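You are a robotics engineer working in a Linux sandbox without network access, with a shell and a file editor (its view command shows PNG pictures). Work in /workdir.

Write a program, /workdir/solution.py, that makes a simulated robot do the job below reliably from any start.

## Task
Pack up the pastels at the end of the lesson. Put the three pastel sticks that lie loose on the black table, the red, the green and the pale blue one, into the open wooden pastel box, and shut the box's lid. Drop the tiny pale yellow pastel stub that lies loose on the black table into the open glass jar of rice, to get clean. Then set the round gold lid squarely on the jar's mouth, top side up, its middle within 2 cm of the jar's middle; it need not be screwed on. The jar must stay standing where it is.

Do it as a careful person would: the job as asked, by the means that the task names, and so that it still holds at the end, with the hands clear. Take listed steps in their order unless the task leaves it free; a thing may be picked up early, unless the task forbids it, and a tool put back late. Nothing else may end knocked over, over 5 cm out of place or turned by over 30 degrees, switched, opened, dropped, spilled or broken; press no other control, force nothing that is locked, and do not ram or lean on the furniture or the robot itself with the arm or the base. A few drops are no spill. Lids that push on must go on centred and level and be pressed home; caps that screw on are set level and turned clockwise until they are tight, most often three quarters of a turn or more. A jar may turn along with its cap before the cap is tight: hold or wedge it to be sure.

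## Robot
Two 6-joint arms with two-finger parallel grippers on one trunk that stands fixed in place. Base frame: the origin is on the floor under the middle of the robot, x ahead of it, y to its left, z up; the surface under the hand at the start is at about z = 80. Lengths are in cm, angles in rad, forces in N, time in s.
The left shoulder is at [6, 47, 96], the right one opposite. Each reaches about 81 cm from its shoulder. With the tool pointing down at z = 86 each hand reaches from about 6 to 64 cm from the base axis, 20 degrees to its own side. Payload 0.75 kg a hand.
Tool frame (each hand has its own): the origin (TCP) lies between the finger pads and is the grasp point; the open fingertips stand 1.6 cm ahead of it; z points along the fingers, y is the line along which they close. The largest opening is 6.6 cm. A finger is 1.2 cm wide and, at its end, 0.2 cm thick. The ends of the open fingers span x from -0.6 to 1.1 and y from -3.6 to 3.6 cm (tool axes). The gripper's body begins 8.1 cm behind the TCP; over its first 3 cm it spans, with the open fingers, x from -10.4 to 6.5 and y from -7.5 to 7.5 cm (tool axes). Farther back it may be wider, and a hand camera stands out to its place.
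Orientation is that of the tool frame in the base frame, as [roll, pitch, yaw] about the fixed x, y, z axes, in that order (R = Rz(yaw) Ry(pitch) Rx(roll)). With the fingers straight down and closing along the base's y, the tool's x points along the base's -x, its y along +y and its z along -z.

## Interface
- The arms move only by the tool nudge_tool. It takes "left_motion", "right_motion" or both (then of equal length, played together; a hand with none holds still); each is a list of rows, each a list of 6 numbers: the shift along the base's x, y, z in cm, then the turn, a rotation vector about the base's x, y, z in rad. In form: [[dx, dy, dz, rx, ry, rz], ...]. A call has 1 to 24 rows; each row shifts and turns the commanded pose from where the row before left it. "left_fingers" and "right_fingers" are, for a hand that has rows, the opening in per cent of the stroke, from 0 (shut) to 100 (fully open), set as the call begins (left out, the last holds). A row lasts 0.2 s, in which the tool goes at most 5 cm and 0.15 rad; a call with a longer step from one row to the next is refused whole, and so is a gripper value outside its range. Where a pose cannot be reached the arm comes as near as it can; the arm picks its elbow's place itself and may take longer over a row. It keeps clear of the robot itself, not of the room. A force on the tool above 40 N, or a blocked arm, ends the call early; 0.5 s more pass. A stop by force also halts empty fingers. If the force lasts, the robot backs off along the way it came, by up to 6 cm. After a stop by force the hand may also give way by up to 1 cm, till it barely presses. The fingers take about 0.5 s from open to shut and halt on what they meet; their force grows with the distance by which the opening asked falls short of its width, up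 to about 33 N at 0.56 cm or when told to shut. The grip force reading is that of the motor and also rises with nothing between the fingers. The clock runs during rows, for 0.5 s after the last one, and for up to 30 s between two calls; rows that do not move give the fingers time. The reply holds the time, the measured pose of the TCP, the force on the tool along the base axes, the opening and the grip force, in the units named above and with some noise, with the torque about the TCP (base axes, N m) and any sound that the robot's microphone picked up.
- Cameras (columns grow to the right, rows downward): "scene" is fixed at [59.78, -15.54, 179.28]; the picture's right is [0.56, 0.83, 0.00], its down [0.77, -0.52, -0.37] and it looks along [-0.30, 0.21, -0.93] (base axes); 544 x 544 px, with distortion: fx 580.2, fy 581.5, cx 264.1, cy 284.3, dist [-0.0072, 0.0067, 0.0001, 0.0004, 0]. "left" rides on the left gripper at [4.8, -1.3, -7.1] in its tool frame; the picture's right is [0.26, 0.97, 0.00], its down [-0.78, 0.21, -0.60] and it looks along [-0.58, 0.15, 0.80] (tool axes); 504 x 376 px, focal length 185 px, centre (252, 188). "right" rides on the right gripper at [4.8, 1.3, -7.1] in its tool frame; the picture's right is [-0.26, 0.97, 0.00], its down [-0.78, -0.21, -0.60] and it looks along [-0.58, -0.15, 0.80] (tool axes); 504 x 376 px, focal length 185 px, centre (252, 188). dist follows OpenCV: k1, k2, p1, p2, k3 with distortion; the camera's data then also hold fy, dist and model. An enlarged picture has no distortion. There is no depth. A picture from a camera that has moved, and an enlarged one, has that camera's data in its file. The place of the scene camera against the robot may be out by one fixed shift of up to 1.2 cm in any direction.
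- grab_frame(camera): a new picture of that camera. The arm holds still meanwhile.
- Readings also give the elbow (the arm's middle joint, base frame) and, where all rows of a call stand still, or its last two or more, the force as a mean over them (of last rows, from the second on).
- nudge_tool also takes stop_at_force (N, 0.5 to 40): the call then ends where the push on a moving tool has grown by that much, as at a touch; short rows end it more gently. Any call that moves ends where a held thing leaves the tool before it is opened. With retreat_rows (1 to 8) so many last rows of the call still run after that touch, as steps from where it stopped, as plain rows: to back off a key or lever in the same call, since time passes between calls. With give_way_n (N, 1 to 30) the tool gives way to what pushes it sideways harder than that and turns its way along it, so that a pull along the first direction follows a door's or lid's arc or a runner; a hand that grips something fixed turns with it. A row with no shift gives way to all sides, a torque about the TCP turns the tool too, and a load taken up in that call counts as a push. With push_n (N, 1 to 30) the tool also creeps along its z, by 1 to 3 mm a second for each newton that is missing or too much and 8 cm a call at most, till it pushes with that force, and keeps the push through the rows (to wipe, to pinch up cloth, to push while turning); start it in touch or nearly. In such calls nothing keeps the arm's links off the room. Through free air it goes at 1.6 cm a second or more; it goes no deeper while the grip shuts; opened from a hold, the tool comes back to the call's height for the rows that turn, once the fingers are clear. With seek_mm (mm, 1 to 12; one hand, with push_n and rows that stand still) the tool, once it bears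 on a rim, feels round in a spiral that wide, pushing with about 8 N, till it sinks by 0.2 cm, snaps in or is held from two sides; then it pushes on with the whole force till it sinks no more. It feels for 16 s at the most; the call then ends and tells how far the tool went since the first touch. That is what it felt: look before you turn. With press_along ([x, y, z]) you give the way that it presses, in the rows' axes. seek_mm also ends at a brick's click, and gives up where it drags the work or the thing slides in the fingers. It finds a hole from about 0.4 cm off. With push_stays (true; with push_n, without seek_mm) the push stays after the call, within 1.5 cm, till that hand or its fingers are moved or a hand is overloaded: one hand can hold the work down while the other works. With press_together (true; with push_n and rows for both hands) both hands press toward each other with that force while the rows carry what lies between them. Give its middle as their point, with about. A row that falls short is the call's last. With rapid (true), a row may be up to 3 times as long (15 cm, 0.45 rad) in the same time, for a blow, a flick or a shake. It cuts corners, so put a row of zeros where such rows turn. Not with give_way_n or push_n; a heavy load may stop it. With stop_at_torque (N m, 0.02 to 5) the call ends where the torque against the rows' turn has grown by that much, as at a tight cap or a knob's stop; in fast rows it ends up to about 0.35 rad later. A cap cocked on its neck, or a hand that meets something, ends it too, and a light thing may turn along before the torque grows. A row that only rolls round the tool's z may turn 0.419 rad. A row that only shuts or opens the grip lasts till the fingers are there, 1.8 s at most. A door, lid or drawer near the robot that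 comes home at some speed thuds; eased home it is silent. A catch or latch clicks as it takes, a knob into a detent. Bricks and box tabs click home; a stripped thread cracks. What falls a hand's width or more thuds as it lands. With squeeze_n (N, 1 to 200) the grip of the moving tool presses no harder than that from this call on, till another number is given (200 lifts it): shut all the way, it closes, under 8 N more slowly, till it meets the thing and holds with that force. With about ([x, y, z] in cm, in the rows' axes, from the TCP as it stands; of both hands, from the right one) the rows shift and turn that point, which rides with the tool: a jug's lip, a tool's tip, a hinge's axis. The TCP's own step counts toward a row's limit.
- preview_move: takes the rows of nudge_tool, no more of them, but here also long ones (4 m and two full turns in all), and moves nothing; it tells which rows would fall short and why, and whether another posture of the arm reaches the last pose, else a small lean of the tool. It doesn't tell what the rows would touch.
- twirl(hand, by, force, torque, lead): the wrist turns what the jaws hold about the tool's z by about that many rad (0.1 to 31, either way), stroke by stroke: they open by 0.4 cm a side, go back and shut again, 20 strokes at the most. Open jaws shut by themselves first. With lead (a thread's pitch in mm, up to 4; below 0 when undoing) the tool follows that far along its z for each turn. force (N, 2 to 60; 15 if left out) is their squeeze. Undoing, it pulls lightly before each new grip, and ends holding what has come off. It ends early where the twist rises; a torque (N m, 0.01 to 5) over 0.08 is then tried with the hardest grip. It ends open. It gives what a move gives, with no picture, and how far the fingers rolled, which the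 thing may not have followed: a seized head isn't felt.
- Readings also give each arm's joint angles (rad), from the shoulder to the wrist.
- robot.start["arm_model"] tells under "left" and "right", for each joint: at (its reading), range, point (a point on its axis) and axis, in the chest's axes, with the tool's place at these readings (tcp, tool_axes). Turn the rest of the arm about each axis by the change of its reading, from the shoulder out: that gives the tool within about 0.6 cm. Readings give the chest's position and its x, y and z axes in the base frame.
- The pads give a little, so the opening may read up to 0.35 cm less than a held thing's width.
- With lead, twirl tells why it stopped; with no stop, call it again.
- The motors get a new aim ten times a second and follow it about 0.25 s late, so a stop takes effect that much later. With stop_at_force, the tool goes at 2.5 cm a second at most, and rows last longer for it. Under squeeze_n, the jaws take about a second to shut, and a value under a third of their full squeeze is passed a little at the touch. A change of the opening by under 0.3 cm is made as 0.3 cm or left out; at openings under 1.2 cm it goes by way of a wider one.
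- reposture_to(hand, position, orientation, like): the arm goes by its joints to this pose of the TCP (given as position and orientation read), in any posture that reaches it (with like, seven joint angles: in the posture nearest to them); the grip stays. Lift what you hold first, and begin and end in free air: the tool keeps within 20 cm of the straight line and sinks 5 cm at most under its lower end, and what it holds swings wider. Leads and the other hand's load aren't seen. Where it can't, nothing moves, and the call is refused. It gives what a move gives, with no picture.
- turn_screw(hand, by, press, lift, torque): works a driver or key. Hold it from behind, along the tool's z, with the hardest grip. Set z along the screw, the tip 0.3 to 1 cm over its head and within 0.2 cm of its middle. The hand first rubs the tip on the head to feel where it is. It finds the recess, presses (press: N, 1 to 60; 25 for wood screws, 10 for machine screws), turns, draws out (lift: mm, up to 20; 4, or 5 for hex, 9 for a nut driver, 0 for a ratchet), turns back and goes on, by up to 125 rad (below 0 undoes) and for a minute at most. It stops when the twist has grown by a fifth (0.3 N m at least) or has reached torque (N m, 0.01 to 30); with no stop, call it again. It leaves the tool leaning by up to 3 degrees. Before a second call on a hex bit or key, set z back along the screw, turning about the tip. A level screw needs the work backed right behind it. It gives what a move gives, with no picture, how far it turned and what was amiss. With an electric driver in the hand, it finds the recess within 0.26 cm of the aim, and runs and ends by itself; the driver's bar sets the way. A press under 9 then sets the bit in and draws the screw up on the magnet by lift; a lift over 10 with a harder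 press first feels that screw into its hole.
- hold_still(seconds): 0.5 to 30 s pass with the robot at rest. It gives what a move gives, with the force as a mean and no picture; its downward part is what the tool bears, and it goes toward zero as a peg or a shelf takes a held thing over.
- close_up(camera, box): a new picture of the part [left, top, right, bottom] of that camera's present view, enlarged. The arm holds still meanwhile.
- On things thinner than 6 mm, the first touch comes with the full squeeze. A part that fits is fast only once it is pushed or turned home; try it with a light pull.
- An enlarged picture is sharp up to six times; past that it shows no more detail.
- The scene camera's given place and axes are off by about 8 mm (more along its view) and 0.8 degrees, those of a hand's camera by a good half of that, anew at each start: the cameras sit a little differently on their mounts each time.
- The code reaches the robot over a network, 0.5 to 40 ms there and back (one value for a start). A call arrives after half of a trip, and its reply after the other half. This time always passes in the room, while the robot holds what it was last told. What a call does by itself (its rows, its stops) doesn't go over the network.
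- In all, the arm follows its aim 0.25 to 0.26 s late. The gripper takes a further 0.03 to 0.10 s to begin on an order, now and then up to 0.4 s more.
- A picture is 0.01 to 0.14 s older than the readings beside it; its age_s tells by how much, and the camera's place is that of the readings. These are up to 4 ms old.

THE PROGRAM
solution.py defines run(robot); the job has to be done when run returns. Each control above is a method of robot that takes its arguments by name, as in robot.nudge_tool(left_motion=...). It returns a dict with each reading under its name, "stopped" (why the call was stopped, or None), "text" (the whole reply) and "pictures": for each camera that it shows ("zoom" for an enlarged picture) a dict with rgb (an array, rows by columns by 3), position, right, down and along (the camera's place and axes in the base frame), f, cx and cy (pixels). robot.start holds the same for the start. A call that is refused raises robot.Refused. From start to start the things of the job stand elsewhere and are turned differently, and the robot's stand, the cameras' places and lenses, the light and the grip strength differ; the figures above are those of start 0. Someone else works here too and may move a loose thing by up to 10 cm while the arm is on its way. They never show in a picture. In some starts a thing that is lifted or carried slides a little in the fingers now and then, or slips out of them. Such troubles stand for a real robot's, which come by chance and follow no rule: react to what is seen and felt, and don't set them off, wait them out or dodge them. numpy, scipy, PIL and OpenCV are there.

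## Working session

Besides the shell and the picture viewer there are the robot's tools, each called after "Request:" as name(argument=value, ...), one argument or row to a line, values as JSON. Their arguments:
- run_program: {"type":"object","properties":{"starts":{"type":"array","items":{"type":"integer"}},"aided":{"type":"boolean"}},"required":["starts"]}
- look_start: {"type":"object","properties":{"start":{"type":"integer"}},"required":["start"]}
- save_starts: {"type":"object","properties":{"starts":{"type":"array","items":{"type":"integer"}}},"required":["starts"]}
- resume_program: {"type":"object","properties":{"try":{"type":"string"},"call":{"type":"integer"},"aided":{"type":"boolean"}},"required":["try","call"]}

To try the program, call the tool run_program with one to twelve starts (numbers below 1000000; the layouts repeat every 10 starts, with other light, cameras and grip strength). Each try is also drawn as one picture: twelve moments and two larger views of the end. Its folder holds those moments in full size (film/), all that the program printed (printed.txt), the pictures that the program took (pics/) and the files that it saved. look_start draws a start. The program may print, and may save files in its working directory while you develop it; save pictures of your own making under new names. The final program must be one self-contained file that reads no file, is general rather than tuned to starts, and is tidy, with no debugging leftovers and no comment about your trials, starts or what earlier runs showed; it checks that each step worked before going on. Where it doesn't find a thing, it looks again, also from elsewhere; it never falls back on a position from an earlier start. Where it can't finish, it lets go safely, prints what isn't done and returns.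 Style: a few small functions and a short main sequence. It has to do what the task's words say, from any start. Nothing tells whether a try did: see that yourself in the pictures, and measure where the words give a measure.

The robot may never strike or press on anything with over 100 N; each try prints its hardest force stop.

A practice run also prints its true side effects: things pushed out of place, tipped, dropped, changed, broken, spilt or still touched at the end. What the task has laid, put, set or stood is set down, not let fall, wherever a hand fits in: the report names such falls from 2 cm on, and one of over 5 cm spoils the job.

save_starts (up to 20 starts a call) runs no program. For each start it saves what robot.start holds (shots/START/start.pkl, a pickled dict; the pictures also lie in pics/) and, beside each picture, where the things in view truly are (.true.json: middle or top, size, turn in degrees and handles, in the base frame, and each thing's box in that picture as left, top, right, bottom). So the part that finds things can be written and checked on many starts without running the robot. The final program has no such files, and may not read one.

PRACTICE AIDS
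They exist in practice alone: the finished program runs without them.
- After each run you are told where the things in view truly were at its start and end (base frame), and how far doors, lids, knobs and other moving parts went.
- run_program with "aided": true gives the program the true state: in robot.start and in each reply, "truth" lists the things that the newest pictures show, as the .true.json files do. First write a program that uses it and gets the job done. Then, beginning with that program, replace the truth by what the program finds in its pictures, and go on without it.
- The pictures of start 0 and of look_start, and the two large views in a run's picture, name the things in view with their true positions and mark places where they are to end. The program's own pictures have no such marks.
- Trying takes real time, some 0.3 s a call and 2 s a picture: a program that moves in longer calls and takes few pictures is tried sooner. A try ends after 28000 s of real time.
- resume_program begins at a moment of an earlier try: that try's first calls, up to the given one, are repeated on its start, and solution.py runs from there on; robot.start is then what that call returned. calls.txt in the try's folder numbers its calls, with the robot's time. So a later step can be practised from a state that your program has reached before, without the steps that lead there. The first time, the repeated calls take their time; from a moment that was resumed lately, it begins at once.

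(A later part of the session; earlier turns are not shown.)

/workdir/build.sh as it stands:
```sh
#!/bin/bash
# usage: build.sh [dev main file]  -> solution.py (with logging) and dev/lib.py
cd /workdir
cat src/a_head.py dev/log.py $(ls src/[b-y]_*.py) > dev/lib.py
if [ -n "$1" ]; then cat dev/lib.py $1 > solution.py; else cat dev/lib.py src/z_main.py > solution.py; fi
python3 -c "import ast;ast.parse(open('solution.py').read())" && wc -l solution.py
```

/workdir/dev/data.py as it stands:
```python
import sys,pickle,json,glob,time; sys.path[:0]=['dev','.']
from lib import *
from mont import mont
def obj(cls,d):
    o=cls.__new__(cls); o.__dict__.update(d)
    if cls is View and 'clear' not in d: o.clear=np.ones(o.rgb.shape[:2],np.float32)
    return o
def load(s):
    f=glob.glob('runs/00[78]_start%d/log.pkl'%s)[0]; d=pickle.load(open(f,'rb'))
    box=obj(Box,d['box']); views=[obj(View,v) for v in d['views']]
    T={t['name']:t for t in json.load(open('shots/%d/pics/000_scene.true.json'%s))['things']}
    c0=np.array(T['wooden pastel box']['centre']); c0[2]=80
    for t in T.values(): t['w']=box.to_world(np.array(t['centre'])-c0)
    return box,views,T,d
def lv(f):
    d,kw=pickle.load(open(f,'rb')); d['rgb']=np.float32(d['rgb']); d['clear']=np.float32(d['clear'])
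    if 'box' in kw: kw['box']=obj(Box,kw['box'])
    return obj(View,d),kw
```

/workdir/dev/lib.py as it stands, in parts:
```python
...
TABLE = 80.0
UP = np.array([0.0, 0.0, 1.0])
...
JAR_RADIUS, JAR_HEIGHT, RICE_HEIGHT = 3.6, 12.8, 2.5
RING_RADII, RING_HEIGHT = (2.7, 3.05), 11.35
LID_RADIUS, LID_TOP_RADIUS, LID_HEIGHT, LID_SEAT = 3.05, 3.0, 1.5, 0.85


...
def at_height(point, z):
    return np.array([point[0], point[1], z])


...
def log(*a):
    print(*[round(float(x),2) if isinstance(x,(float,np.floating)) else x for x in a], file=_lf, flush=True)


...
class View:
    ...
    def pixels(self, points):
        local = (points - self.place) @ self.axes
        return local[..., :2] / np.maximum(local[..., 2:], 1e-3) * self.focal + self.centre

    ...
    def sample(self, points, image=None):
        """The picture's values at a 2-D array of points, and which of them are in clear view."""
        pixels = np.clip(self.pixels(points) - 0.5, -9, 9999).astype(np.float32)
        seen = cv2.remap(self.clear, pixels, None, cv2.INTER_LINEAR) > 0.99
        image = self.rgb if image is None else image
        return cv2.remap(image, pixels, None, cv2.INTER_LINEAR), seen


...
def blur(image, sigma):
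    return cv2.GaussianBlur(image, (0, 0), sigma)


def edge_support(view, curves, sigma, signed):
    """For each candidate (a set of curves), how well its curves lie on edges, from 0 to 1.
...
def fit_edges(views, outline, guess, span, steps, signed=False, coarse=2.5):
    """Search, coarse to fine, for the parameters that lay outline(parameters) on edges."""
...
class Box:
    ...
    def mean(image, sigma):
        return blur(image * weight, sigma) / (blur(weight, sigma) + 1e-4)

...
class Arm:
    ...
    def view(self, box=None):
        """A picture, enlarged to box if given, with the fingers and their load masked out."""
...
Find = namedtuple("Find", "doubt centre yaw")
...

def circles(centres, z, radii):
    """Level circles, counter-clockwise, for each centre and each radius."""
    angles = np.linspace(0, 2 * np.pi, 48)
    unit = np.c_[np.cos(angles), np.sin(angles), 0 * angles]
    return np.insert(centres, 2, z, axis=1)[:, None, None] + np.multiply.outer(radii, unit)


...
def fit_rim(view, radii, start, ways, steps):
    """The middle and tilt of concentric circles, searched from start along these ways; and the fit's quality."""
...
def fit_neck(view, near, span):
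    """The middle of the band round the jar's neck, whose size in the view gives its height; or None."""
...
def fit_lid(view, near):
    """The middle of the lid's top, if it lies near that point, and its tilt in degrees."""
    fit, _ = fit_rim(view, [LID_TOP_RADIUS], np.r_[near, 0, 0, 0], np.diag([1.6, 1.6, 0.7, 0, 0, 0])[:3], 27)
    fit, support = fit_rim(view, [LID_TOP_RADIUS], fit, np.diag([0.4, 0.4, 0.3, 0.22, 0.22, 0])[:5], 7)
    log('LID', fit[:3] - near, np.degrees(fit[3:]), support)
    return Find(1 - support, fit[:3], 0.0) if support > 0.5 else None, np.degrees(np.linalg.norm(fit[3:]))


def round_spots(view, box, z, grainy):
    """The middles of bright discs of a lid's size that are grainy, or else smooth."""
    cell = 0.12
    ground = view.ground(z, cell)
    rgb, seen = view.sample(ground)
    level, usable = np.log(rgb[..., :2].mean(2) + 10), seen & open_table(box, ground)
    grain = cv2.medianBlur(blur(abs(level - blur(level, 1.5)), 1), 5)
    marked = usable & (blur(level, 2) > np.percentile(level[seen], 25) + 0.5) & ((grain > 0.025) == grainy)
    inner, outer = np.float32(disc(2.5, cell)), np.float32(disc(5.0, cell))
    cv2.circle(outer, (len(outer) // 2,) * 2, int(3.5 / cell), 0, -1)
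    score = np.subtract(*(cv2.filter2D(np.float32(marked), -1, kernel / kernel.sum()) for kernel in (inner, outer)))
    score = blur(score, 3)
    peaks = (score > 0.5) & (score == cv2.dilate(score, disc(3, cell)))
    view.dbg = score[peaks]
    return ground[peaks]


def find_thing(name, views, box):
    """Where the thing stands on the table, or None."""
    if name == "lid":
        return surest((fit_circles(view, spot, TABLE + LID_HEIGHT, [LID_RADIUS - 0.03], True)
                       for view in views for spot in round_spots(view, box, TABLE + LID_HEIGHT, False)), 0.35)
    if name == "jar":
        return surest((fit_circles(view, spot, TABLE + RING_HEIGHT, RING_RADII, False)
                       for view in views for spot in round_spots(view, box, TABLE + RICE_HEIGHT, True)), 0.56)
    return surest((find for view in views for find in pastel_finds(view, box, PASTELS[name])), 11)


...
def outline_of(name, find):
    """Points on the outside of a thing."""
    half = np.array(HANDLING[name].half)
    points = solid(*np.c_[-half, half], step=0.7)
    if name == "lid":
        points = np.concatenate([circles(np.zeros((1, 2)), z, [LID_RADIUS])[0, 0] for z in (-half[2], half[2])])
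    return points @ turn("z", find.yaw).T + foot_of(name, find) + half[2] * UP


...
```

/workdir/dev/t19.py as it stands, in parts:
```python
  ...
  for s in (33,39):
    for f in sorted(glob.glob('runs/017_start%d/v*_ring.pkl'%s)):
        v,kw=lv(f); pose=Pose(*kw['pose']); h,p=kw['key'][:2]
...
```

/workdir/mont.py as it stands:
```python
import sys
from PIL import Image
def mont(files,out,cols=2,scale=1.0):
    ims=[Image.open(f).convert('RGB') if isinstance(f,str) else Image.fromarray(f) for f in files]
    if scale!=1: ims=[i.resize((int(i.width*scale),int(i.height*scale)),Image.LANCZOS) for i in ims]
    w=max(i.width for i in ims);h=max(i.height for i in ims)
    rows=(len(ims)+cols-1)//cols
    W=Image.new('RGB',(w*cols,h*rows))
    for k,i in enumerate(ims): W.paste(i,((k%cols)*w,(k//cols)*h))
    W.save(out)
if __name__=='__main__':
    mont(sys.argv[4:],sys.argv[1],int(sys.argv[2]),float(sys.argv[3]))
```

```bash
cd /workdir && for s in 447 668 886 774 1010 331; do echo == $s; grep -E "plan (lid|stub)|INHAND|SEAT|LID|INRICE|seen jar|TROUBLE|face_jar|box agree" runs/018_start$s/log.txt | cut -c1-190; done
```

```text
== 447
   box agreement 0.71
   box agreement 0.75
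   box agreement 0.78
   box agreement 0.64
plan stub right -15 18.71 3.2 270 cost 2.43
  seen jar [0.23 0.17 0.36] 0.67
  seen jar [ 0.    0.06 -0.14] 0.7
  face_jar right 270 -15
  seen jar [-0.06  0.06  0.14] 0.66
INRICE True 0.04
plan lid right 15 45.0 6.6 30 cost 1.05
  seen jar [-0.39 -0.04 -0.34] 0.61
  seen jar [ 0.05 -0.01  0.05] 0.57
INHAND [ 0.09  0.05 -0.03] [-0.15  0.26  0.  ] 0.73 to mouth [2.05 1.12 3.09] ('TRUE', array([1.9 , 1.1 , 3.05]), 1)
INHAND [ 0.07  0.04 -0.09] [ 0.81 -1.43 -0.01] 0.71 to mouth [-0.01  0.02  1.7 ] ('TRUE', array([-0.1 ,  0.1 ,  1.75]), 1)
INHAND [0.03 0.02 0.14] [ 0.67 -1.18 -0.  ] 0.58 to mouth [ 0.09 -0.03  1.29] ('TRUE', array([-0.1 ,  0.  ,  1.35]), 4)
SEAT 0.62 0.64 1.35
  seen jar [-0.02  0.03  0.01] 0.59
  seen jar [ 0.06 -0.01 -0.  ] 0.52
INHAND [0.06 0.03 0.14] [ 1.03 -1.79 -0.  ] 0.6 to mouth [1.94 1.11 3.51] ('TRUE', array([1.9 , 1.1 , 3.45]), 4)
INHAND [0.13 0.08 0.12] [-0.34  0.58  0.  ] 0.55 to mouth [0.19 0.12 1.98] ('TRUE', array([0.1 , 0.2 , 2.05]), 4)
INHAND [0.19 0.11 0.3 ] [ 0.06 -0.11  0.  ] 0.71 to mouth [0.38 0.18 0.71] ('TRUE', array([0.1 , 0.1 , 0.65]), 1)
SEAT 0.04 0.06 0.13
  face_jar right 30 15
LID [ 0.13 -0.06 -0.28] [1.82 1.03 0.  ] 0.76
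== 668
   box agreement 0.88
   box agreement 0.76
   box agreement 0.78
   box agreement 0.7
plan stub right 15 51.87 3.2 60 cost 1.42
  seen jar [-0.33 -0.24  0.49] 0.52
  seen jar [ 0.39  0.41 -0.68] 0.57
  face_jar right 300 -15
  seen jar [ 0.16 -0.04 -0.06] 0.76
INRICE True 0.02
plan lid right 15 15.0 6.6 60 cost 1.06
  seen jar [-0.18 -0.2   0.11] 0.67
  seen jar [0.13 0.07 0.03] 0.55
INHAND [0.08 0.14 0.11] [-0.91  0.52  0.  ] 0.66 to mouth [1.   1.98 2.97] ('TRUE', array([0.9 , 1.9 , 3.05]), 1)
INHAND [0.08 0.14 0.11] [-0.03  0.02  0.  ] 0.66 to mouth [-0.13  0.02  1.83] ('TRUE', array([-0.1 , -0.1 ,  1.95]), 1)
INHAND [0.02 0.04 0.21] [ 1.16 -0.67 -0.01] 0.71 to mouth [-0.04 -0.09  0.58] ('TRUE', array([ 0.  , -0.1 ,  0.65]), 1)
SEAT -0.02 -0.07 1.34
  face_jar right 60 15
LID [ 0.   -0.13 -0.21] [-1.03  0.79  0.  ] 0.69
== 886
   box agreement 0.69
   box agreement 0.76
   box agreement 0.78
   box agreement 0.6
plan stub right 15 99.87 3.2 30 cost 1.21
  seen jar [ 0.04  0.25 -0.09] 0.63
  seen jar [-0.01 -0.01  0.08] 0.61
  face_jar right 270 -15
  seen jar [ 0.19  0.03 -0.1 ] 0.72
INRICE True 0.06
plan lid right 15 30.0 6.6 30 cost 1.01
  seen jar [-0.15 -0.1   0.05] 0.58
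  seen jar [ 0.01  0.03 -0.04] 0.57
INHAND [0.17 0.1  0.14] [-0.5   0.88 -0.  ] 0.76 to mouth [2.05 1.06 3.47] ('TRUE', array([1.9 , 1.1 , 3.35]), 1)
INHAND [0.17 0.1  0.12] [ 0.08 -0.14  0.  ] 0.73 to mouth [0.06 0.04 1.79] ('TRUE', array([0.  , 0.1 , 1.75]), 1)
INHAND [0.15 0.08 0.18] [-0.29  0.51 -0.  ] 0.72 to mouth [0.05 0.05 1.46] ('TRUE', array([0.  , 0.1 , 1.45]), 1)
SEAT 0.93 0.81 0.59
  seen jar [-0.   -0.04  0.02] 0.59
  seen jar [ 0.    0.01 -0.06] 0.57
INHAND [0.15 0.09 0.21] [-0.91  1.57  0.  ] 0.73 to mouth [1.94 1.14 3.48] ('TRUE', array([1.8 , 1.1 , 3.25]), 2)
INHAND [0.14 0.08 0.18] [-0.36  0.62 -0.  ] 0.71 to mouth [0.09 0.03 1.45] ('TRUE', array([0.  , 0.  , 1.35]), 1)
INHAND [0.1  0.06 0.17] [-0.79  1.35  0.  ] 0.74 to mouth [0.36 0.13 0.76] ('TRUE', array([0.1 , 0.1 , 0.65]), 1)
SEAT 0.3 0.11 1.56
  face_jar right 30 15
LID [ 0.05 -0.12 -0.19] [-1.14  0.    0.  ] 0.74
== 774
   box agreement 0.82
   box agreement 0.65
   box agreement 0.69
   box agreement 0.56
plan stub right 0 106.89 3.2 30 cost 0.19
  seen jar [-0.1   0.19 -0.11] 0.74
  seen jar [ 0.05  0.07 -0.06] 0.73
  face_jar right 30 0
  seen jar [-0.02 -0.08  0.  ] 0.7
INRICE True 0.05
plan lid right 15 135.0 6.6 30 cost 1.52
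  seen jar [-0.07  0.04  0.  ] 0.58
  seen jar [-0.    0.01 -0.16] 0.56
INHAND [ 0.    0.   -0.05] [ 0.82 -1.43 -0.  ] 0.7 to mouth [1.98 1.1  3.49] ('TRUE', array([2.  , 1.  , 3.25]), 1)
INHAND [ 0.02  0.01 -0.04] [ 0.15 -0.26  0.  ] 0.75 to mouth [ 0.13 -0.03  1.91] ('TRUE', array([ 0.1 , -0.1 ,  1.75]), 2)
INHAND [ 0.02  0.01 -0.03] [ 0.88 -1.53 -0.  ] 0.77 to mouth [-0.01  0.11  0.81] ('TRUE', array([0.  , 0.  , 0.65]), 0)
SEAT 0.29 0.16 1.77
  face_jar right 30 15
LID [-0.11 -0.05  0.08] [0.   1.13 0.  ] 0.77
== 1010
   box agreement 0.69
   box agreement 0.72
   box agreement 0.74
   box agreement 0.65
plan stub right -25 147.49 3.2 120 cost 4.34
  seen jar [-0.47  0.38  0.81] 0.51
  seen jar [ 0.35 -0.33 -0.75] 0.63
  face_jar right 150 -15
  seen jar [ 0.1  -0.05 -0.1 ] 0.73
INRICE True 0.02
plan lid right 0 30.0 6.6 30 cost 0.0
  seen jar [ 0.03 -0.01  0.28] 0.62
  seen jar [-0.06 -0.   -0.33] 0.73
INHAND [0.04 0.03 0.12] [-0.59  1.03 -0.  ] 0.72 to mouth [2.68 1.55 3.93] ('TRUE', array([2.6 , 1.5 , 3.85]), 0)
INHAND [0.03 0.02 0.06] [ 0.96 -1.68  0.01] 0.73 to mouth [-0.06 -0.09  1.7 ] ('TRUE', array([-0.1 , -0.1 ,  1.75]), 1)
INHAND [0.02 0.01 0.11] [-0.19  0.33 -0.  ] 0.75 to mouth [0.09 0.02 0.68] ('TRUE', array([0.  , 0.  , 0.65]), 0)
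SEAT 0.19 0.03 0.37
  face_jar right 30 0
LID [ 0.02  0.05 -0.3 ] [1.03 1.13 0.  ] 0.76
== 331
   box agreement 0.77
   box agreement 0.76
   box agreement 0.71
   box agreement 0.61
plan stub right 35 101.01 3.8 0 cost 8.6
  seen jar [-0.63  0.58  0.33] 0.51
  seen jar [ 0.44 -0.15 -0.22] 0.59
  face_jar right 0 15
  seen jar [ 0.47 -0.11 -0.92] 0.52
INRICE False 0.71
TROUBLE the stub does not show in the rice
plan lid right 0 45.0 6.6 30 cost 0.01
  seen jar [0.03 0.11 0.22] 0.72
  seen jar [-0.03 -0.   -0.05] 0.68
INHAND [-0.01 -0.    0.09] [ 0.29 -0.51 -0.  ] 0.66 to mouth [2.67 1.49 3.51] ('TRUE', array([2.6 , 1.5 , 3.55]), 0)
INHAND [0.11 0.06 0.04] [-0.58  0.98  0.01] 0.66 to mouth [0.16 0.09 1.77] ('TRUE', array([0.  , 0.1 , 2.05]), 0)
INHAND [-0.02 -0.01  0.15] [-0.31  0.54 -0.  ] 0.67 to mouth [-0.03 -0.08  0.51] ('TRUE', array([0.1 , 0.  , 0.65]), 1)
SEAT -0.04 -0.14 0.63
  face_jar right 30 0
LID [-0.31 -0.15 -0.28] [-1.03  1.82  0.  ] 0.75
```

```bash
cd /workdir && cat > dev/t22.py <<'E'
from data import *
ims=[]
def draw(v,c,col,im):
    for p in v.pixels(circles(c[None,:2],c[2],RING_RADII)[0]).reshape(-1,2): cv2.circle(im,tuple(np.int32(p).tolist()),1,col,-1)
for s,ks in ((331,(0,1,2)),(668,(0,1)),(1010,(0,))):
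    fs=sorted(glob.glob('runs/018_start%d/v*_jar.pkl'%s))
    for k in ks:
        v,kw=lv(fs[k]); near=kw['expected'][1]
        f=fit_neck(v,near,1.5 if k!=1 else 0.4)
        c0=at_height(near,TABLE+RING_HEIGHT)
        ray=(c0-v.place)/(c0-v.place)[2]
        ways=np.array([[1.2,0,0],[0,1.2,0],0.7*ray])
        fit,sup=fit_rim(v,RING_RADII,np.r_[c0,0,0,0],np.c_[ways,0*ways],29)
        print(s,k,f.centre,round(1-f.doubt,2),'|',fit[:3],round(sup,2))
        im=np.ascontiguousarray(np.uint8(255*(v.rgb/255)**0.8)); draw(v,f.centre,(255,0,0),im); draw(v,fit[:3],(0,0,255),im); ims.append(im)
mont(ims,'pics/m.png',3,1.1)
E
python3 dev/t22.py
```

```text
331 0 [ 38.83 -17.21  91.68] 0.51 | [ 38.42 -17.32  92.09] 0.51
331 1 [ 39.27 -17.37  91.46] 0.59 | [ 39.24 -17.36  91.5 ] 0.59
331 2 [ 39.74 -17.48  90.54] 0.52 | [ 39.73 -17.48  90.58] 0.52
668 0 [41.86 -9.25 91.84] 0.52 | [41.86 -9.25 91.84] 0.52
668 1 [42.25 -8.84 91.16] 0.57 | [42.25 -8.79 91.11] 0.58
1010 0 [ 44.54 -18.47  92.16] 0.51 | [ 44.6  -18.5   91.98] 0.5
```

View /workdir/pics/m.png

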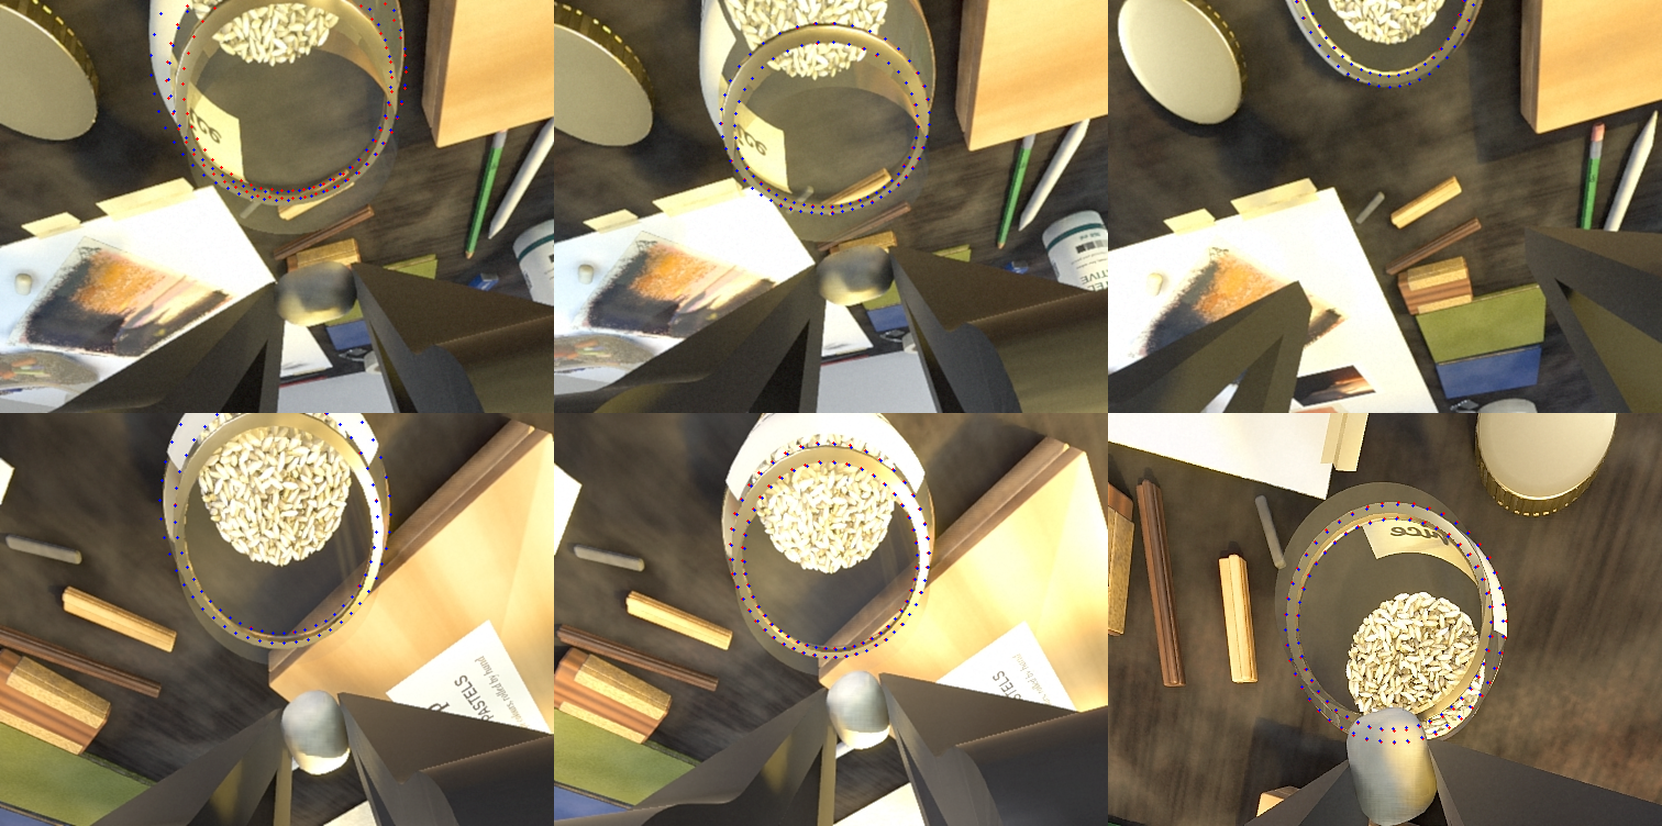

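```bash
cd /workdir && cat > dev/t23.py <<'E'
from data import *
# support of single circles (r, dz) about well-fitted rings
R=np.arange(2.2,3.9,0.05); Z=np.arange(-2.2,1.9,0.1); acc=0; n=0
for s in (33,39):
    for f in sorted(glob.glob('runs/017_start%d/v*_ring.pkl'%s)):
        v,kw=lv(f)
        if kw['key'][2]==5: continue
        c=fit_neck(v,kw['jar'],0.6).centre
        cur=np.concatenate([circles(c[None,:2],c[2]+z,R)[0][:,None] for z in Z])
        acc=acc+edge_support(v,cur,1.0,False).reshape(len(Z),len(R)); n+=1
acc/=n
print('     ',' '.join('%3d'%(r*100) for r in R))
for z,row in zip(Z[::-1],acc[::-1]): print('%5.1f'%z,' '.join('%3d'%(100*x) for x in row))
E
python3 dev/t23.py
```

```text
      220 225 229 234 239 244 249 254 259 264 269 274 279 284 289 294 299 304 309 314 319 324 329 334 339 344 349 354 359 364 369 374 379 384
  1.8  25  26  27  28  29  30  30  31  31  31  28  24  22  20  19  19  18  17  17  15  15  15  15  15  14  15  14  14  15  14  14  14  14  14
  1.7  26  26  26  27  28  30  31  31  31  33  33  28  23  21  19  19  18  17  17  16  15  14  15  15  14  14  14  15  14  14  14  14  14  14
  1.6  27  27  26  26  28  29  29  30  30  32  38  35  26  22  21  19  18  18  18  17  16  15  15  14  14  14  14  15  15  15  14  14  15  14
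  1.5  28  28  28  27  28  29  30  28  27  28  35  42  33  26  21  19  18  18  18  17  16  15  15  15  14  15  14  14  15  14  14  14  14  14
  1.4  29  29  29  28  28  30  30  30  27  26  28  37  40  35  25  20  19  19  19  18  16  15  16  15  15  14  14  14  14  14  14  14  14  13
  1.3  28  30  31  30  29  30  31  32  30  27  27  28  33  38  33  26  22  20  20  18  16  15  16  15  15  15  14  14  15  14  14  14  13  14
  1.2  28  30  32  32  31  30  32  33  32  30  28  27  27  32  33  30  26  24  22  19  17  16  15  15  15  15  14  14  14  14  14  14  13  13
  1.1  28  29  31  34  33  32  32  34  34  33  29  28  27  28  30  28  27  26  24  23  19  17  15  15  15  15  15  14  14  14  13  13  14  13
  1.0  27  29  31  34  35  34  33  35  37  35  32  29  27  27  29  28  26  25  25  25  22  19  17  16  15  15  15  14  14  14  14  13  14  13
  0.9  25  28  30  34  36  36  34  35  37  38  34  32  29  26  27  28  26  24  23  24  22  21  19  18  17  16  15  14  14  14  13  13  13  13
  0.8  24  27  29  33  36  38  38  36  37  40  37  34  32  27  26  28  26  25  23  22  22  21  20  18  17  17  17  15  15  14  14  14  14  13
  0.7  23  25  28  32  35  38  40  39  38  40  39  38  34  30  28  28  27  25  23  22  22  21  20  19  18  17  16  16  15  15  14  14  14  13
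  0.6  21  24  26  31  34  38  40  43  42  40  39  39  38  33  30  30  28  26  23  23  22  21  19  18  18  17  16  17  15  15  15  14  15  14
  0.5  20  21  24  27  32  36  40  44  47  44  39  38  39  37  34  32  30  26  23  22  23  21  19  17  17  17  16  16  16  15  15  15  15  14
  0.4  19  19  21  24  29  33  38  44  51  51  41  35  37  40  40  37  33  27  23  23  23  22  19  17  17  16  16  16  16  15  15  15  14  14
  0.3  19  19  19  21  25  30  35  41  50  55  49  36  32  37  44  45  40  29  23  23  22  22  20  18  16  16  16  16  16  15  15  15  14  14
  0.2  18  19  19  21  22  25  30  38  47  56  57  43  30  31  42  51  50  35  24  22  22  22  20  19  17  16  15  15  15  15  15  15  14  14
  0.1  18  18  19  19  21  22  26  33  42  53  61  54  33  26  34  51  59  47  28  22  21  22  22  20  18  16  15  15  15  14  14  15  14  14
  0.0  17  18  18  19  20  22  24  29  36  46  62  58  46  28  25  42  59  62  39  25  21  22  23  21  19  17  16  15  15  14  14  14  14  14
 -0.1  17  17  17  18  19  21  22  25  31  44  54  58  49  39  29  32  47  61  53  36  26  23  23  22  19  17  16  15  14  14  14  14  14  14
 -0.2  16  17  17  17  18  19  22  23  25  37  51  58  49  43  36  34  40  50  54  45  36  29  25  23  20  17  16  15  14  13  14  14  14  14
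 -0.3  16  16  17  18  18  19  20  21  23  30  43  53  52  46  39  36  38  45  50  47  41  36  31  27  22  18  16  15  14  14  13  13  13  14
 -0.4  15  15  16  17  18  19  19  20  21  26  36  46  50  49  45  39  37  40  48  46  43  40  37  33  27  21  17  16  15  14  14  13  13  13
 -0.5  15  15  16  16  17  18  19  19  21  24  29  39  47  47  47  44  39  37  44  46  43  41  39  36  32  25  20  17  16  14  14  13  13  13
 -0.6  15  15  15  15  16  17  18  19  21  23  26  33  41  44  46  44  43  38  40  43  42  41  41  39  36  31  24  20  18  15  15  14  13  13
 -0.7  15  15  16  16  16  17  18  18  20  22  24  29  36  40  43  43  43  41  41  42  40  40  41  40  39  35  28  24  20  17  16  15  14  14
 -0.8  14  15  16  16  16  17  18  18  19  21  22  26  33  37  40  41  40  42  42  43  39  38  41  42  41  37  31  27  24  20  18  16  15  15
 -0.9  15  15  15  16  16  17  17  18  20  20  20  23  30  34  37  40  40  39  42  43  39  36  37  43  45  40  34  29  26  23  21  18  16  15
 -1.0  15  15  15  16  17  17  17  18  20  19  19  21  26  31  33  36  39  41  42  41  39  35  34  40  46  46  38  31  27  25  23  21  18  17
 -1.1  15  15  16  16  17  17  17  18  19  19  19  21  24  29  30  32  35  39  42  42  38  33  33  36  44  48  43  34  28  26  24  23  20  18
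 -1.2  15  15  16  16  17  17  17  19  19  19  19  20  23  27  28  29  32  36  40  41  38  34  30  32  41  48  48  39  30  26  25  24  22  20
 -1.3  15  16  16  16  17  17  18  19  19  18  19  19  22  26  27  28  29  32  36  38  36  35  33  30  35  45  50  45  34  28  25  25  23  22
 -1.4  15  15  16  17  17  16  17  18  19  18  18  19  22  25  26  27  28  30  33  34  34  33  32  32  33  41  49  48  38  31  27  25  24  22
 -1.5  16  15  16  16  17  16  17  18  18  18  18  18  21  24  25  26  27  28  31  32  32  31  29  30  32  39  48  50  42  33  29  27  25  23
 -1.6  16  15  16  16  17  16  18  18  18  18  18  19  21  24  24  25  26  27  29  30  31  30  28  27  28  34  46  51  47  35  30  27  26  24
 -1.7  16  16  16  16  16  16  17  18  18  17  18  19  21  22  24  24  25  26  27  29  29  29  28  26  26  29  40  50  50  40  32  28  26  25
 -1.8  16  16  16  16  15  16  17  18  17  17  18  20  21  22  24  24  24  25  26  27  28  28  28  26  25  26  33  46  50  45  35  30  27  26
 -1.9  17  16  16  15  15  16  17  17  17  17  18  20  20  22  23  23  23  24  25  27  27  28  27  26  25  25  29  40  47  46  38  32  29  27
 -2.0  17  16  16  15  15  16  17  16  17  17  18  19  20  22  23  23  23  23  24  26  26  27  27  26  25  25  28  36  43  44  39  33  30  28
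 -2.1  17  16  16  16  15  16  17  16  16  17  18  19  21  21  23  23  23  23  23  25  26  26  26  26  25  25  26  33  39  43  39  34  30  28
 -2.2  17  16  16  16  16  16  17  15  16  16  17  19  20  21  22  23  22  22  22  24  25  25  25  25  25  25  26  31  37  41  39  34  30  28
```

```bash
cd /workdir && python3 - <<'E'
def sub(path, old, new):
    s=open(path).read(); assert s.count(old)==1,(path,old,s.count(old)); open(path,'w').write(s.replace(old,new))
s=open('src/g_find.py').read()
a=s.index('def circles'); b=s.index('def round_spots')
s=s[:a]+'''def circles(profile):
    """Level circles about the origin, counter-clockwise, one for each (radius, height)."""
    angles = np.linspace(0, 2 * np.pi, 48)
    return np.array([np.c_[radius * np.cos(angles), radius * np.sin(angles), 0 * angles + z] for radius, z in profile])


def fit_level(view, profile, near, span, signed=False):
    """Slide level circles onto edges within span of a point."""
    rims = circles(profile) + near[2] * UP
    best, support = fit_edges([view], lambda tries: rims + np.insert(tries, 2, 0, axis=1)[:, None, None],
                              near[:2], [span] * 2, 31, signed, 1.3)
    return Find(1 - support, at_height(best, near[2]), 0.0)


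def fit_circles(view, profile, start, ways, steps):
    """The middle and tilt of circles, searched from start along these ways; and the fit's quality."""
    rims = circles(profile)

    def outline(tries):
        places = start + tries @ ways
        return rims @ Rotation.from_rotvec(-places[:, 3:]).as_matrix()[:, None] + places[:, None, None, :3]

    best, support = fit_edges([view], outline, np.zeros(len(ways)), np.ones(len(ways)), steps, coarse=3)
    return start + best @ ways, support


def fit_neck(view, near, span):
    """The middle of the band round the jar's neck, whose size in the view gives its height; or None."""
    centre = fit_level(view, NECK, at_height(near, TABLE + BAND_HEIGHT), span).centre
    ways = np.array([[0.3, 0, 0], [0, 0.3, 0], 0.6 * (centre - view.place) / (centre - view.place)[2]])
    fit, support = fit_circles(view, NECK, np.r_[centre, 0, 0, 0], np.c_[ways, 0 * ways], 15)
    log('  seen jar', fit[:3] - near, support)
    return Find(1 - support, fit[:3], 0.0) if support > 0.33 else None


def fit_lid(view, near):
    """The middle of the lid's top, if it lies near that point, and its tilt in degrees."""
    fit, _ = fit_circles(view, LID_TOP, np.r_[near, 0, 0, 0], np.diag([1.6, 1.6, 0.7, 0, 0, 0])[:3], 27)
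    fit, support = fit_circles(view, LID_TOP, fit, np.diag([0.4, 0.4, 0.3, 0.22, 0.22, 0])[:5], 7)
    log('LID', fit[:3] - near, np.degrees(fit[3:]), support)
    return Find(1 - support, fit[:3], 0.0) if support > 0.5 else None, np.degrees(np.linalg.norm(fit[3:]))


'''+s[b:]
s=s.replace('fit_circles(view, spot, TABLE + LID_HEIGHT, [LID_RADIUS - 0.03], True)','fit_level(view, [(LID_RADIUS - 0.03, 0)], spot, 0.9, signed=True)')
s=s.replace('fit_circles(view, spot, TABLE + RING_HEIGHT, RING_RADII, False)','fit_level(view, BAND, at_height(spot, TABLE + BAND_HEIGHT), 0.9)')
s=s.replace('RING_HEIGHT','BAND_HEIGHT')
open('src/g_find.py','w').write(s)
sub('src/a_head.py','''RING_RADII, RING_HEIGHT = (2.7, 3.05), 11.35
LID_RADIUS, LID_TOP_RADIUS, LID_HEIGHT, LID_SEAT = 3.05, 3.0, 1.5, 0.85
''','''BAND_HEIGHT, BAND = 11.35, [(2.7, 0), (3.05, 0)]
NECK = BAND + [(3.55, -1.6), (2.75, 1.48)]
LID_RADIUS, LID_HEIGHT, LID_SEAT, LID_TOP = 3.05, 1.5, 0.85, [(3.0, 0)]
''')
sub('src/h_job.py','''np.concatenate([circles(np.zeros((1, 2)), z, [LID_RADIUS])[0, 0] for z in (-half[2], half[2])])''','''circles([(LID_RADIUS, -half[2]), (LID_RADIUS, half[2])]).reshape(-1, 3)''')
sub('src/i_steps.py','RING_HEIGHT','BAND_HEIGHT')
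sub('src/i_steps.py','fit_rim(view, [LID_TOP_RADIUS],','fit_circles(view, LID_TOP,')
E
./build.sh; cat > dev/t24.py <<'E'
from data import *
import lib
for s in (447,668,886,774,1010,331):
    for f in sorted(glob.glob('runs/018_start%d/v*_jar.pkl'%s)):
        v,kw=lv(f); near=kw['expected'][1]; p=np.degrees(np.arcsin(-kw['pose'][1][2,0]))
        t0=time.time(); a=fit_neck(v,near,1.5); t0=time.time()-t0
        b=fit_neck(v,near+[0.8,-0.7,0],1.5)
        c=fit_neck(v,near+[4.5,-3,0],1.5); d=fit_neck(v,near+[-2,3,0],1.5)
        lid=fit_lid(v,a.centre+2.45*UP)
        print(s,f[-12:-8],round(p),a.centre,round(1-a.doubt,2),b and b.centre-a.centre,'off:',c and round(1-c.doubt,2),d and round(1-d.doubt,2),'lid',lid[0] and (round(1-lid[0].doubt,2),lid[0].centre-a.centre,round(lid[1])),round(t0,1))
E
python3 dev/t24.py
```

```text
1409 solution.py
447 v058 -15 [ 50.2  -17.24  91.03] 0.52 [-0.  0.  0.] off: None None lid (np.float64(0.61), array([ 0.25, -0.12,  1.34]), 23) 0.5
447 v059 -15 [ 50.06 -17.15  91.49] 0.61 [0. 0. 0.] off: None None lid (np.float64(0.59), array([-0.11, -0.28,  1.26]), 20) 0.4
447 v060 -15 [ 50.05 -17.11  91.66] 0.66 [0. 0. 0.] off: None None lid (np.float64(0.6), array([ 0.24, -0.  ,  1.46]), 18) 0.3
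447 v069 15 [ 49.63 -17.18  91.45] 0.56 [-0.  0.  0.] off: None None lid (np.float64(0.54), array([-1.2 ,  0.07,  1.49]), 19) 0.3
447 v070 15 [ 49.69 -17.19  91.45] 0.55 [-0.  0.  0.] off: None None lid None 0.4
447 v074 15 [ 49.67 -17.16  91.53] 0.56 [0. 0. 0.] off: None None lid None 0.3
447 v075 15 [ 49.56 -17.22  91.3 ] 0.45 [0. 0. 0.] off: None None lid None 0.4
668 v058 15 [42.2  -8.84 91.25] 0.56 [0. 0. 0.] off: None None lid (np.float64(0.67), array([-0.92, -0.56,  1.36]), 23) 0.3
668 v059 15 [42.24 -8.79 91.26] 0.54 [0. 0. 0.] off: None None lid None 0.4
668 v060 -15 [42.42 -8.89 91.13] 0.72 [-0.  0.  0.] off: None None lid (np.float64(0.78), array([0.06, 0.03, 1.13]), 14) 0.4
668 v069 15 [42.29 -9.03 91.16] 0.58 [0. 0. 0.] off: None None lid (np.float64(0.59), array([-0.54, -0.16,  1.46]), 22) 0.3
668 v070 14 [42.33 -9.01 91.3 ] 0.51 [-0.  0.  0.] off: None None lid None 0.3
886 v058 15 [ 46.55 -13.06  91.41] 0.57 [0. 0. 0.] off: None None lid (np.float64(0.59), array([-1.39,  0.11,  1.86]), 15) 0.4
886 v059 15 [ 46.56 -13.11  91.39] 0.54 [0. 0. 0.] off: None None lid (np.float64(0.56), array([-1.45,  0.13,  1.55]), 9) 0.4
886 v060 -15 [ 46.78 -13.09  91.34] 0.67 [-0.  0.  0.] off: None None lid (np.float64(0.72), array([0.21, 0.14, 1.13]), 22) 0.3
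886 v069 15 [ 46.49 -13.17  91.42] 0.54 [0. 0. 0.] off: None None lid (np.float64(0.63), array([-0.81, -0.14,  2.26]), 21) 0.3
886 v070 14 [ 46.63 -13.15  91.34] 0.58 [0. 0. 0.] off: None None lid (np.float64(0.63), array([-0.88, -0.37,  1.38]), 19) 0.3
886 v074 15 [ 46.45 -13.21  91.39] 0.48 [0. 0. 0.] off: None None lid (np.float64(0.61), array([-0.7 , -0.23,  1.77]), 18) 0.4
886 v075 14 [ 46.63 -13.17  91.31] 0.58 [0. 0. 0.] off: None None lid (np.float64(0.64), array([-0.89, -0.36,  1.29]), 19) 0.4
774 v058 -1 [ 42.52 -25.61  91.31] 0.65 [0. 0. 0.] off: None None lid (np.float64(0.54), array([0.17, 0.42, 3.47]), 27) 0.4
774 v059 0 [ 42.56 -25.5   91.27] 0.64 [0. 0. 0.] off: None None lid (np.float64(0.54), array([0.15, 0.24, 2.45]), 24) 0.4
774 v060 0 [ 42.62 -25.6   91.51] 0.68 [0. 0. 0.] off: None None lid None 0.3
774 v069 15 [ 42.5  -25.56  91.21] 0.56 [0. 0. 0.] off: None None lid (np.float64(0.7), array([-0.74, -0.36,  1.35]), 19) 0.3
774 v070 15 [ 42.47 -25.57  91.22] 0.56 [0. 0. 0.] off: None None lid (np.float64(0.65), array([-0.71, -0.31,  1.38]), 18) 0.3
1010 v058 -25 [ 44.92 -18.78  91.35] 0.62 [0. 0. 0.] off: None None lid (np.float64(0.7), array([-0.47,  0.69,  1.16]), 19) 0.3
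1010 v059 -25 [ 44.93 -18.78  91.34] 0.6 [0. 0. 0.] off: None None lid (np.float64(0.62), array([-0.54,  0.76,  1.33]), 13) 0.3
1010 v060 -15 [ 45.03 -18.87  91.24] 0.72 [-0.  0.  0.] off: None None lid (np.float64(0.8), array([-0.08, -0.03,  1.17]), 14) 0.3
1010 v069 0 [ 44.98 -18.88  91.34] 0.65 [0. 0. 0.] off: None None lid (np.float64(0.72), array([ 0.19, -0.07,  1.4 ]), 15) 0.4
1010 v070 0 [ 45.   -18.87  91.34] 0.68 [0. 0. 0.] off: None None lid (np.float64(0.71), array([ 0.18, -0.01,  1.17]), 9) 0.3
331 v058 35 [ 39.26 -17.37  91.62] 0.56 [0. 0. 0.] off: None None lid (np.float64(0.56), array([-1.42,  0.44,  1.13]), 3) 0.3
331 v059 35 [ 39.26 -17.37  91.49] 0.52 [0. 0. 0.] off: None None lid (np.float64(0.55), array([-1.92,  0.67,  1.64]), 13) 0.3
331 v060 15 [ 39.32 -17.49  91.82] 0.49 [-0.  0.  0.] off: None None lid (np.float64(0.56), array([0.09, 0.34, 1.43]), 23) 0.3
331 v077 0 [ 39.42 -17.64  91.56] 0.67 [0. 0. 0.] off: None None lid (np.float64(0.74), array([-0.21, -0.1 ,  1.35]), 15) 0.3
331 v078 0 [ 39.41 -17.67  91.45] 0.68 [0. 0. 0.] off: None None lid (np.float64(0.75), array([ 0.15, -0.05,  1.19]), 13) 0.3
```

```bash
cd /workdir && python3 - <<'E'
def sub(path, old, new):
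    s=open(path).read(); assert s.count(old)==1,(path,old,s.count(old)); open(path,'w').write(s.replace(old,new))
sub('src/g_find.py','def fit_circles(view, profile, start, ways, steps):','def fit_circles(view, profile, start, ways, steps, coarse=3.0):')
sub('src/g_find.py','steps, coarse=3)\n','steps, coarse=coarse)\n')
sub('src/g_find.py','''np.array([[0.3, 0, 0], [0, 0.3, 0], 0.6 * (centre''','''np.array([[0.4, 0, 0], [0, 0.4, 0], 0.7 * (centre''')
sub('src/g_find.py','np.c_[ways, 0 * ways], 15)','np.c_[ways, 0 * ways], 21, 1.3)')
E
./build.sh; cat > dev/t24.py <<'E'
from data import *
import lib
def rough(view,c):
    inner=circles([(r,0) for r in np.arange(0.3,2.6,0.05)])+c
    level=blur(np.log(view.rgb.mean(2)+10),1)
    g=view.sample(inner,abs(level-blur(level,4)))[0]
    return np.array([np.percentile(g,95),g.mean(),np.median(view.sample(inner)[0])])*[100,100,1]
for s in (447,668,886,774,1010,331):
    for f in sorted(glob.glob('runs/018_start%d/v*_jar.pkl'%s)):
        v,kw=lv(f); near=kw['expected'][1]; p=np.degrees(np.arcsin(-kw['pose'][1][2,0]))
        t0=time.time(); a=fit_neck(v,near,1.5); t0=time.time()-t0
        lid=fit_lid(v,a.centre+2.45*UP)
        print(s,f[-12:-8],round(p),a.centre,round(1-a.doubt,2),lid[0] and rough(v,lid[0].centre),round(t0,1))
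for f in sorted(glob.glob('runs/01[458]_start*/v*_capped.pkl'))[::2]+sorted(glob.glob('runs/017_start*/v*_ring.pkl'))[10:20]:
    v,kw=lv(f); lid=fit_lid(v,kw['jar']+2.45*UP)
    print(f[5:],lid[0] and (lid[0].centre-kw['jar'],round(lid[1]),rough(v,lid[0].centre)))
E
python3 dev/t24.py
```

```text
1409 solution.py
447 v058 -15 [ 50.07 -17.17  91.54] 0.6 None 0.8
447 v059 -15 [ 50.06 -17.16  91.5 ] 0.61 [ 34.72  13.33 164.07] 0.6
447 v060 -15 [ 50.08 -17.1   91.52] 0.71 [ 34.56  13.6  175.29] 0.6
447 v069 15 [ 49.64 -17.19  91.42] 0.56 [ 34.56  11.13 102.53] 0.7
447 v070 15 [ 49.72 -17.21  91.37] 0.54 None 0.8
447 v074 15 [ 49.67 -17.16  91.48] 0.56 None 0.7
447 v075 15 [ 49.66 -17.17  91.44] 0.52 None 0.8
668 v058 15 [42.19 -8.84 91.26] 0.56 [ 30.91  10.07 139.19] 0.6
668 v059 15 [42.24 -8.79 91.26] 0.54 None 0.5
668 v060 -15 [42.42 -8.89 91.13] 0.72 [ 26.36   9.06 228.1 ] 0.7
668 v069 15 [42.25 -9.07 91.2 ] 0.59 [ 30.46   9.9  118.4 ] 0.7
668 v070 14 [42.29 -9.07 91.28] 0.51 None 0.8
886 v058 15 [ 46.55 -13.06  91.4 ] 0.57 [30.64 10.71 77.94] 0.7
886 v059 15 [ 46.56 -13.12  91.44] 0.54 None 0.7
886 v060 -15 [ 46.78 -13.09  91.35] 0.67 [ 29.99  10.99 187.46] 0.6
886 v069 15 [ 46.61 -13.17  91.31] 0.58 [29.62  9.42 74.19] 0.8
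886 v070 14 [ 46.63 -13.15  91.34] 0.58 [29.02  9.43 76.17] 0.7
886 v074 15 [ 46.63 -13.17  91.26] 0.57 [28.14  8.99 71.34] 0.7
886 v075 14 [ 46.63 -13.17  91.32] 0.59 [28.38  9.68 69.56] 0.8
774 v058 -1 [ 42.52 -25.61  91.31] 0.65 [35.04 12.42 82.14] 0.8
774 v059 0 [ 42.56 -25.5   91.28] 0.64 [31.37 11.25 91.53] 0.7
774 v060 0 [ 42.55 -25.55  91.47] 0.68 [37.98 13.7  99.84] 0.8
774 v069 15 [ 42.54 -25.53  91.34] 0.57 [30.61 10.33 77.72] 0.6
774 v070 15 [ 42.48 -25.57  91.21] 0.56 [31.51 10.09 71.97] 0.6
1010 v058 -25 [ 44.92 -18.78  91.35] 0.62 [ 33.8   11.98 146.19] 0.8
1010 v059 -25 [ 44.95 -18.78  91.34] 0.6 [ 32.11  10.86 132.88] 0.8
1010 v060 -15 [ 45.   -18.86  91.33] 0.71 [ 38.84  15.79 179.98] 0.7
1010 v069 0 [ 44.99 -18.88  91.35] 0.66 [ 36.87  13.04 145.17] 0.8
1010 v070 0 [ 45.01 -18.87  91.37] 0.69 [ 36.75  12.62 158.98] 0.7
331 v058 35 [ 39.26 -17.37  91.62] 0.56 [19.88  4.71 80.75] 0.8
331 v059 35 [ 39.27 -17.37  91.54] 0.54 [22.68  5.49 87.64] 0.6
331 v060 15 [ 39.36 -17.5   91.71] 0.49 [20.96  3.28  0.  ] 0.6
331 v077 0 [ 39.43 -17.65  91.49] 0.67 [ 31.89  12.13 150.11] 0.8
331 v078 0 [ 39.41 -17.68  91.45] 0.68 [ 30.2   11.21 136.85] 0.8
014_start20/v078_capped.pkl (array([0.01, 0.11, 1.98]), 0, array([  3.64,   1.39, 100.07]))
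014_start23/v078_capped.pkl (array([0.41, 0.3 , 2.09]), 2, array([  2.67,   0.95, 159.2 ]))
014_start25/v078_capped.pkl (array([-0.86, -0.28,  2.42]), 17, array([  5.64,   1.35, 124.81]))
014_start27/v090_capped.pkl (array([0.23, 0.1 , 2.07]), 1, array([ 1.5 ,  0.59, 85.78]))
014_start29/v078_capped.pkl (array([0.06, 0.22, 2.28]), 3, array([  3.52,   1.13, 137.72]))
015_start1010/v092_capped.pkl (array([-0.13,  0.01,  1.68]), 11, array([  3.46,   0.75, 166.98]))
015_start1010/v112_capped.pkl (array([-0.18,  0.  ,  1.75]), 6, array([  1.32,   0.37, 159.11]))
015_start215/v082_capped.pkl (array([0.09, 0.04, 1.94]), 7, array([  3.87,   0.98, 128.07]))
015_start215/v102_capped.pkl (array([0.12, 0.03, 2.18]), 5, array([  4.08,   1.06, 119.87]))
015_start331/v087_capped.pkl (array([-0.06, -0.31,  2.01]), 13, array([  3.2,   0.9, 156.5]))
015_start447/v087_capped.pkl (array([ 0.17, -0.06,  2.16]), 18, array([  1.5 ,   0.39, 253.91]))
015_start447/v109_capped.pkl (array([ 0.51, -0.09,  1.27]), 6, array([ 28.67,  11.18, 165.29]))
015_start447/v129_capped.pkl (array([-0.2 , -0.3 ,  1.16]), 15, array([ 29.91,  11.31, 153.04]))
015_start668/v082_capped.pkl (array([-0.12, -0.19,  1.4 ]), 16, array([ 30.69,  10.14, 153.51]))
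015_start668/v102_capped.pkl (array([ 0.33, -0.26,  1.21]), 5, array([ 23.55,   7.71, 235.96]))
015_start774/v077_capped.pkl (array([-0.65, -0.14,  1.81]), 18, array([  1.03,   0.31, 123.32]))
015_start774/v097_capped.pkl (array([-0.39, -0.28,  1.47]), 20, array([  3.48,   0.69, 178.25]))
015_start774/v122_capped.pkl (array([ 0.04, -0.08,  1.68]), 2, array([  3.87,   0.82, 134.6 ]))
015_start774/v142_capped.pkl (array([-0.01,  0.02,  1.58]), 7, array([  1.1 ,   0.25, 154.26]))
015_start774/v167_capped.pkl (array([-0.03,  0.  ,  1.7 ]), 4, array([  3.67,   0.8 , 141.94]))
015_start886/v097_capped.pkl (array([-0.05, -0.32,  2.24]), 19, array([  1.79,   0.55, 248.92]))
015_start886/v127_capped.pkl (array([ 0.07, -0.33,  2.17]), 17, array([  1.43,   0.48, 242.54]))
015_start886/v167_capped.pkl (array([ 0.14, -0.42,  2.28]), 19, array([  1.8 ,   0.64, 226.36]))
015_start886/v187_capped.pkl (array([-0.19,  0.37,  1.89]), 2, array([  1.11,   0.41, 241.52]))
018_start1010/v074_capped.pkl (array([0.02, 0.05, 2.15]), 2, array([  1.92,   0.51, 153.  ]))
018_start447/v079_capped.pkl (array([ 0.13, -0.06,  2.17]), 2, array([  2.07,   0.76, 128.67]))
018_start774/v074_capped.pkl (array([-0.11, -0.05,  2.53]), 1, array([  2.22,   0.63, 122.01]))
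017_start33/v026_ring.pkl (array([-1.26,  1.59,  1.83]), 11, array([25.34,  6.85, 92.17]))
017_start33/v027_ring.pkl (array([-0.99,  0.6 ,  1.26]), 22, array([ 31.26,   9.05, 115.6 ]))
017_start33/v028_ring.pkl (array([0.09, 0.7 , 1.68]), 19, array([29.31,  8.88, 91.43]))
017_start33/v029_ring.pkl (array([-0.16,  1.58,  1.45]), 20, array([ 29.33,   7.63, 101.23]))
017_start33/v030_ring.pkl (array([-1.27,  1.81,  1.93]), 14, array([23.67,  6.41, 91.46]))
017_start33/v032_ring.pkl (array([-1.72,  2.08,  1.64]), 15, array([20.56,  5.21, 89.36]))
017_start33/v033_ring.pkl (array([-1.44,  1.63,  1.76]), 17, array([ 26.49,   7.2 , 102.24]))
017_start33/v034_ring.pkl (array([-0.19,  1.06,  1.98]), 19, array([21.69,  5.25, 98.5 ]))
017_start33/v035_ring.pkl None
017_start33/v036_ring.pkl (array([-1.82,  2.18,  1.58]), 18, array([20.33,  5.29, 84.15]))
```

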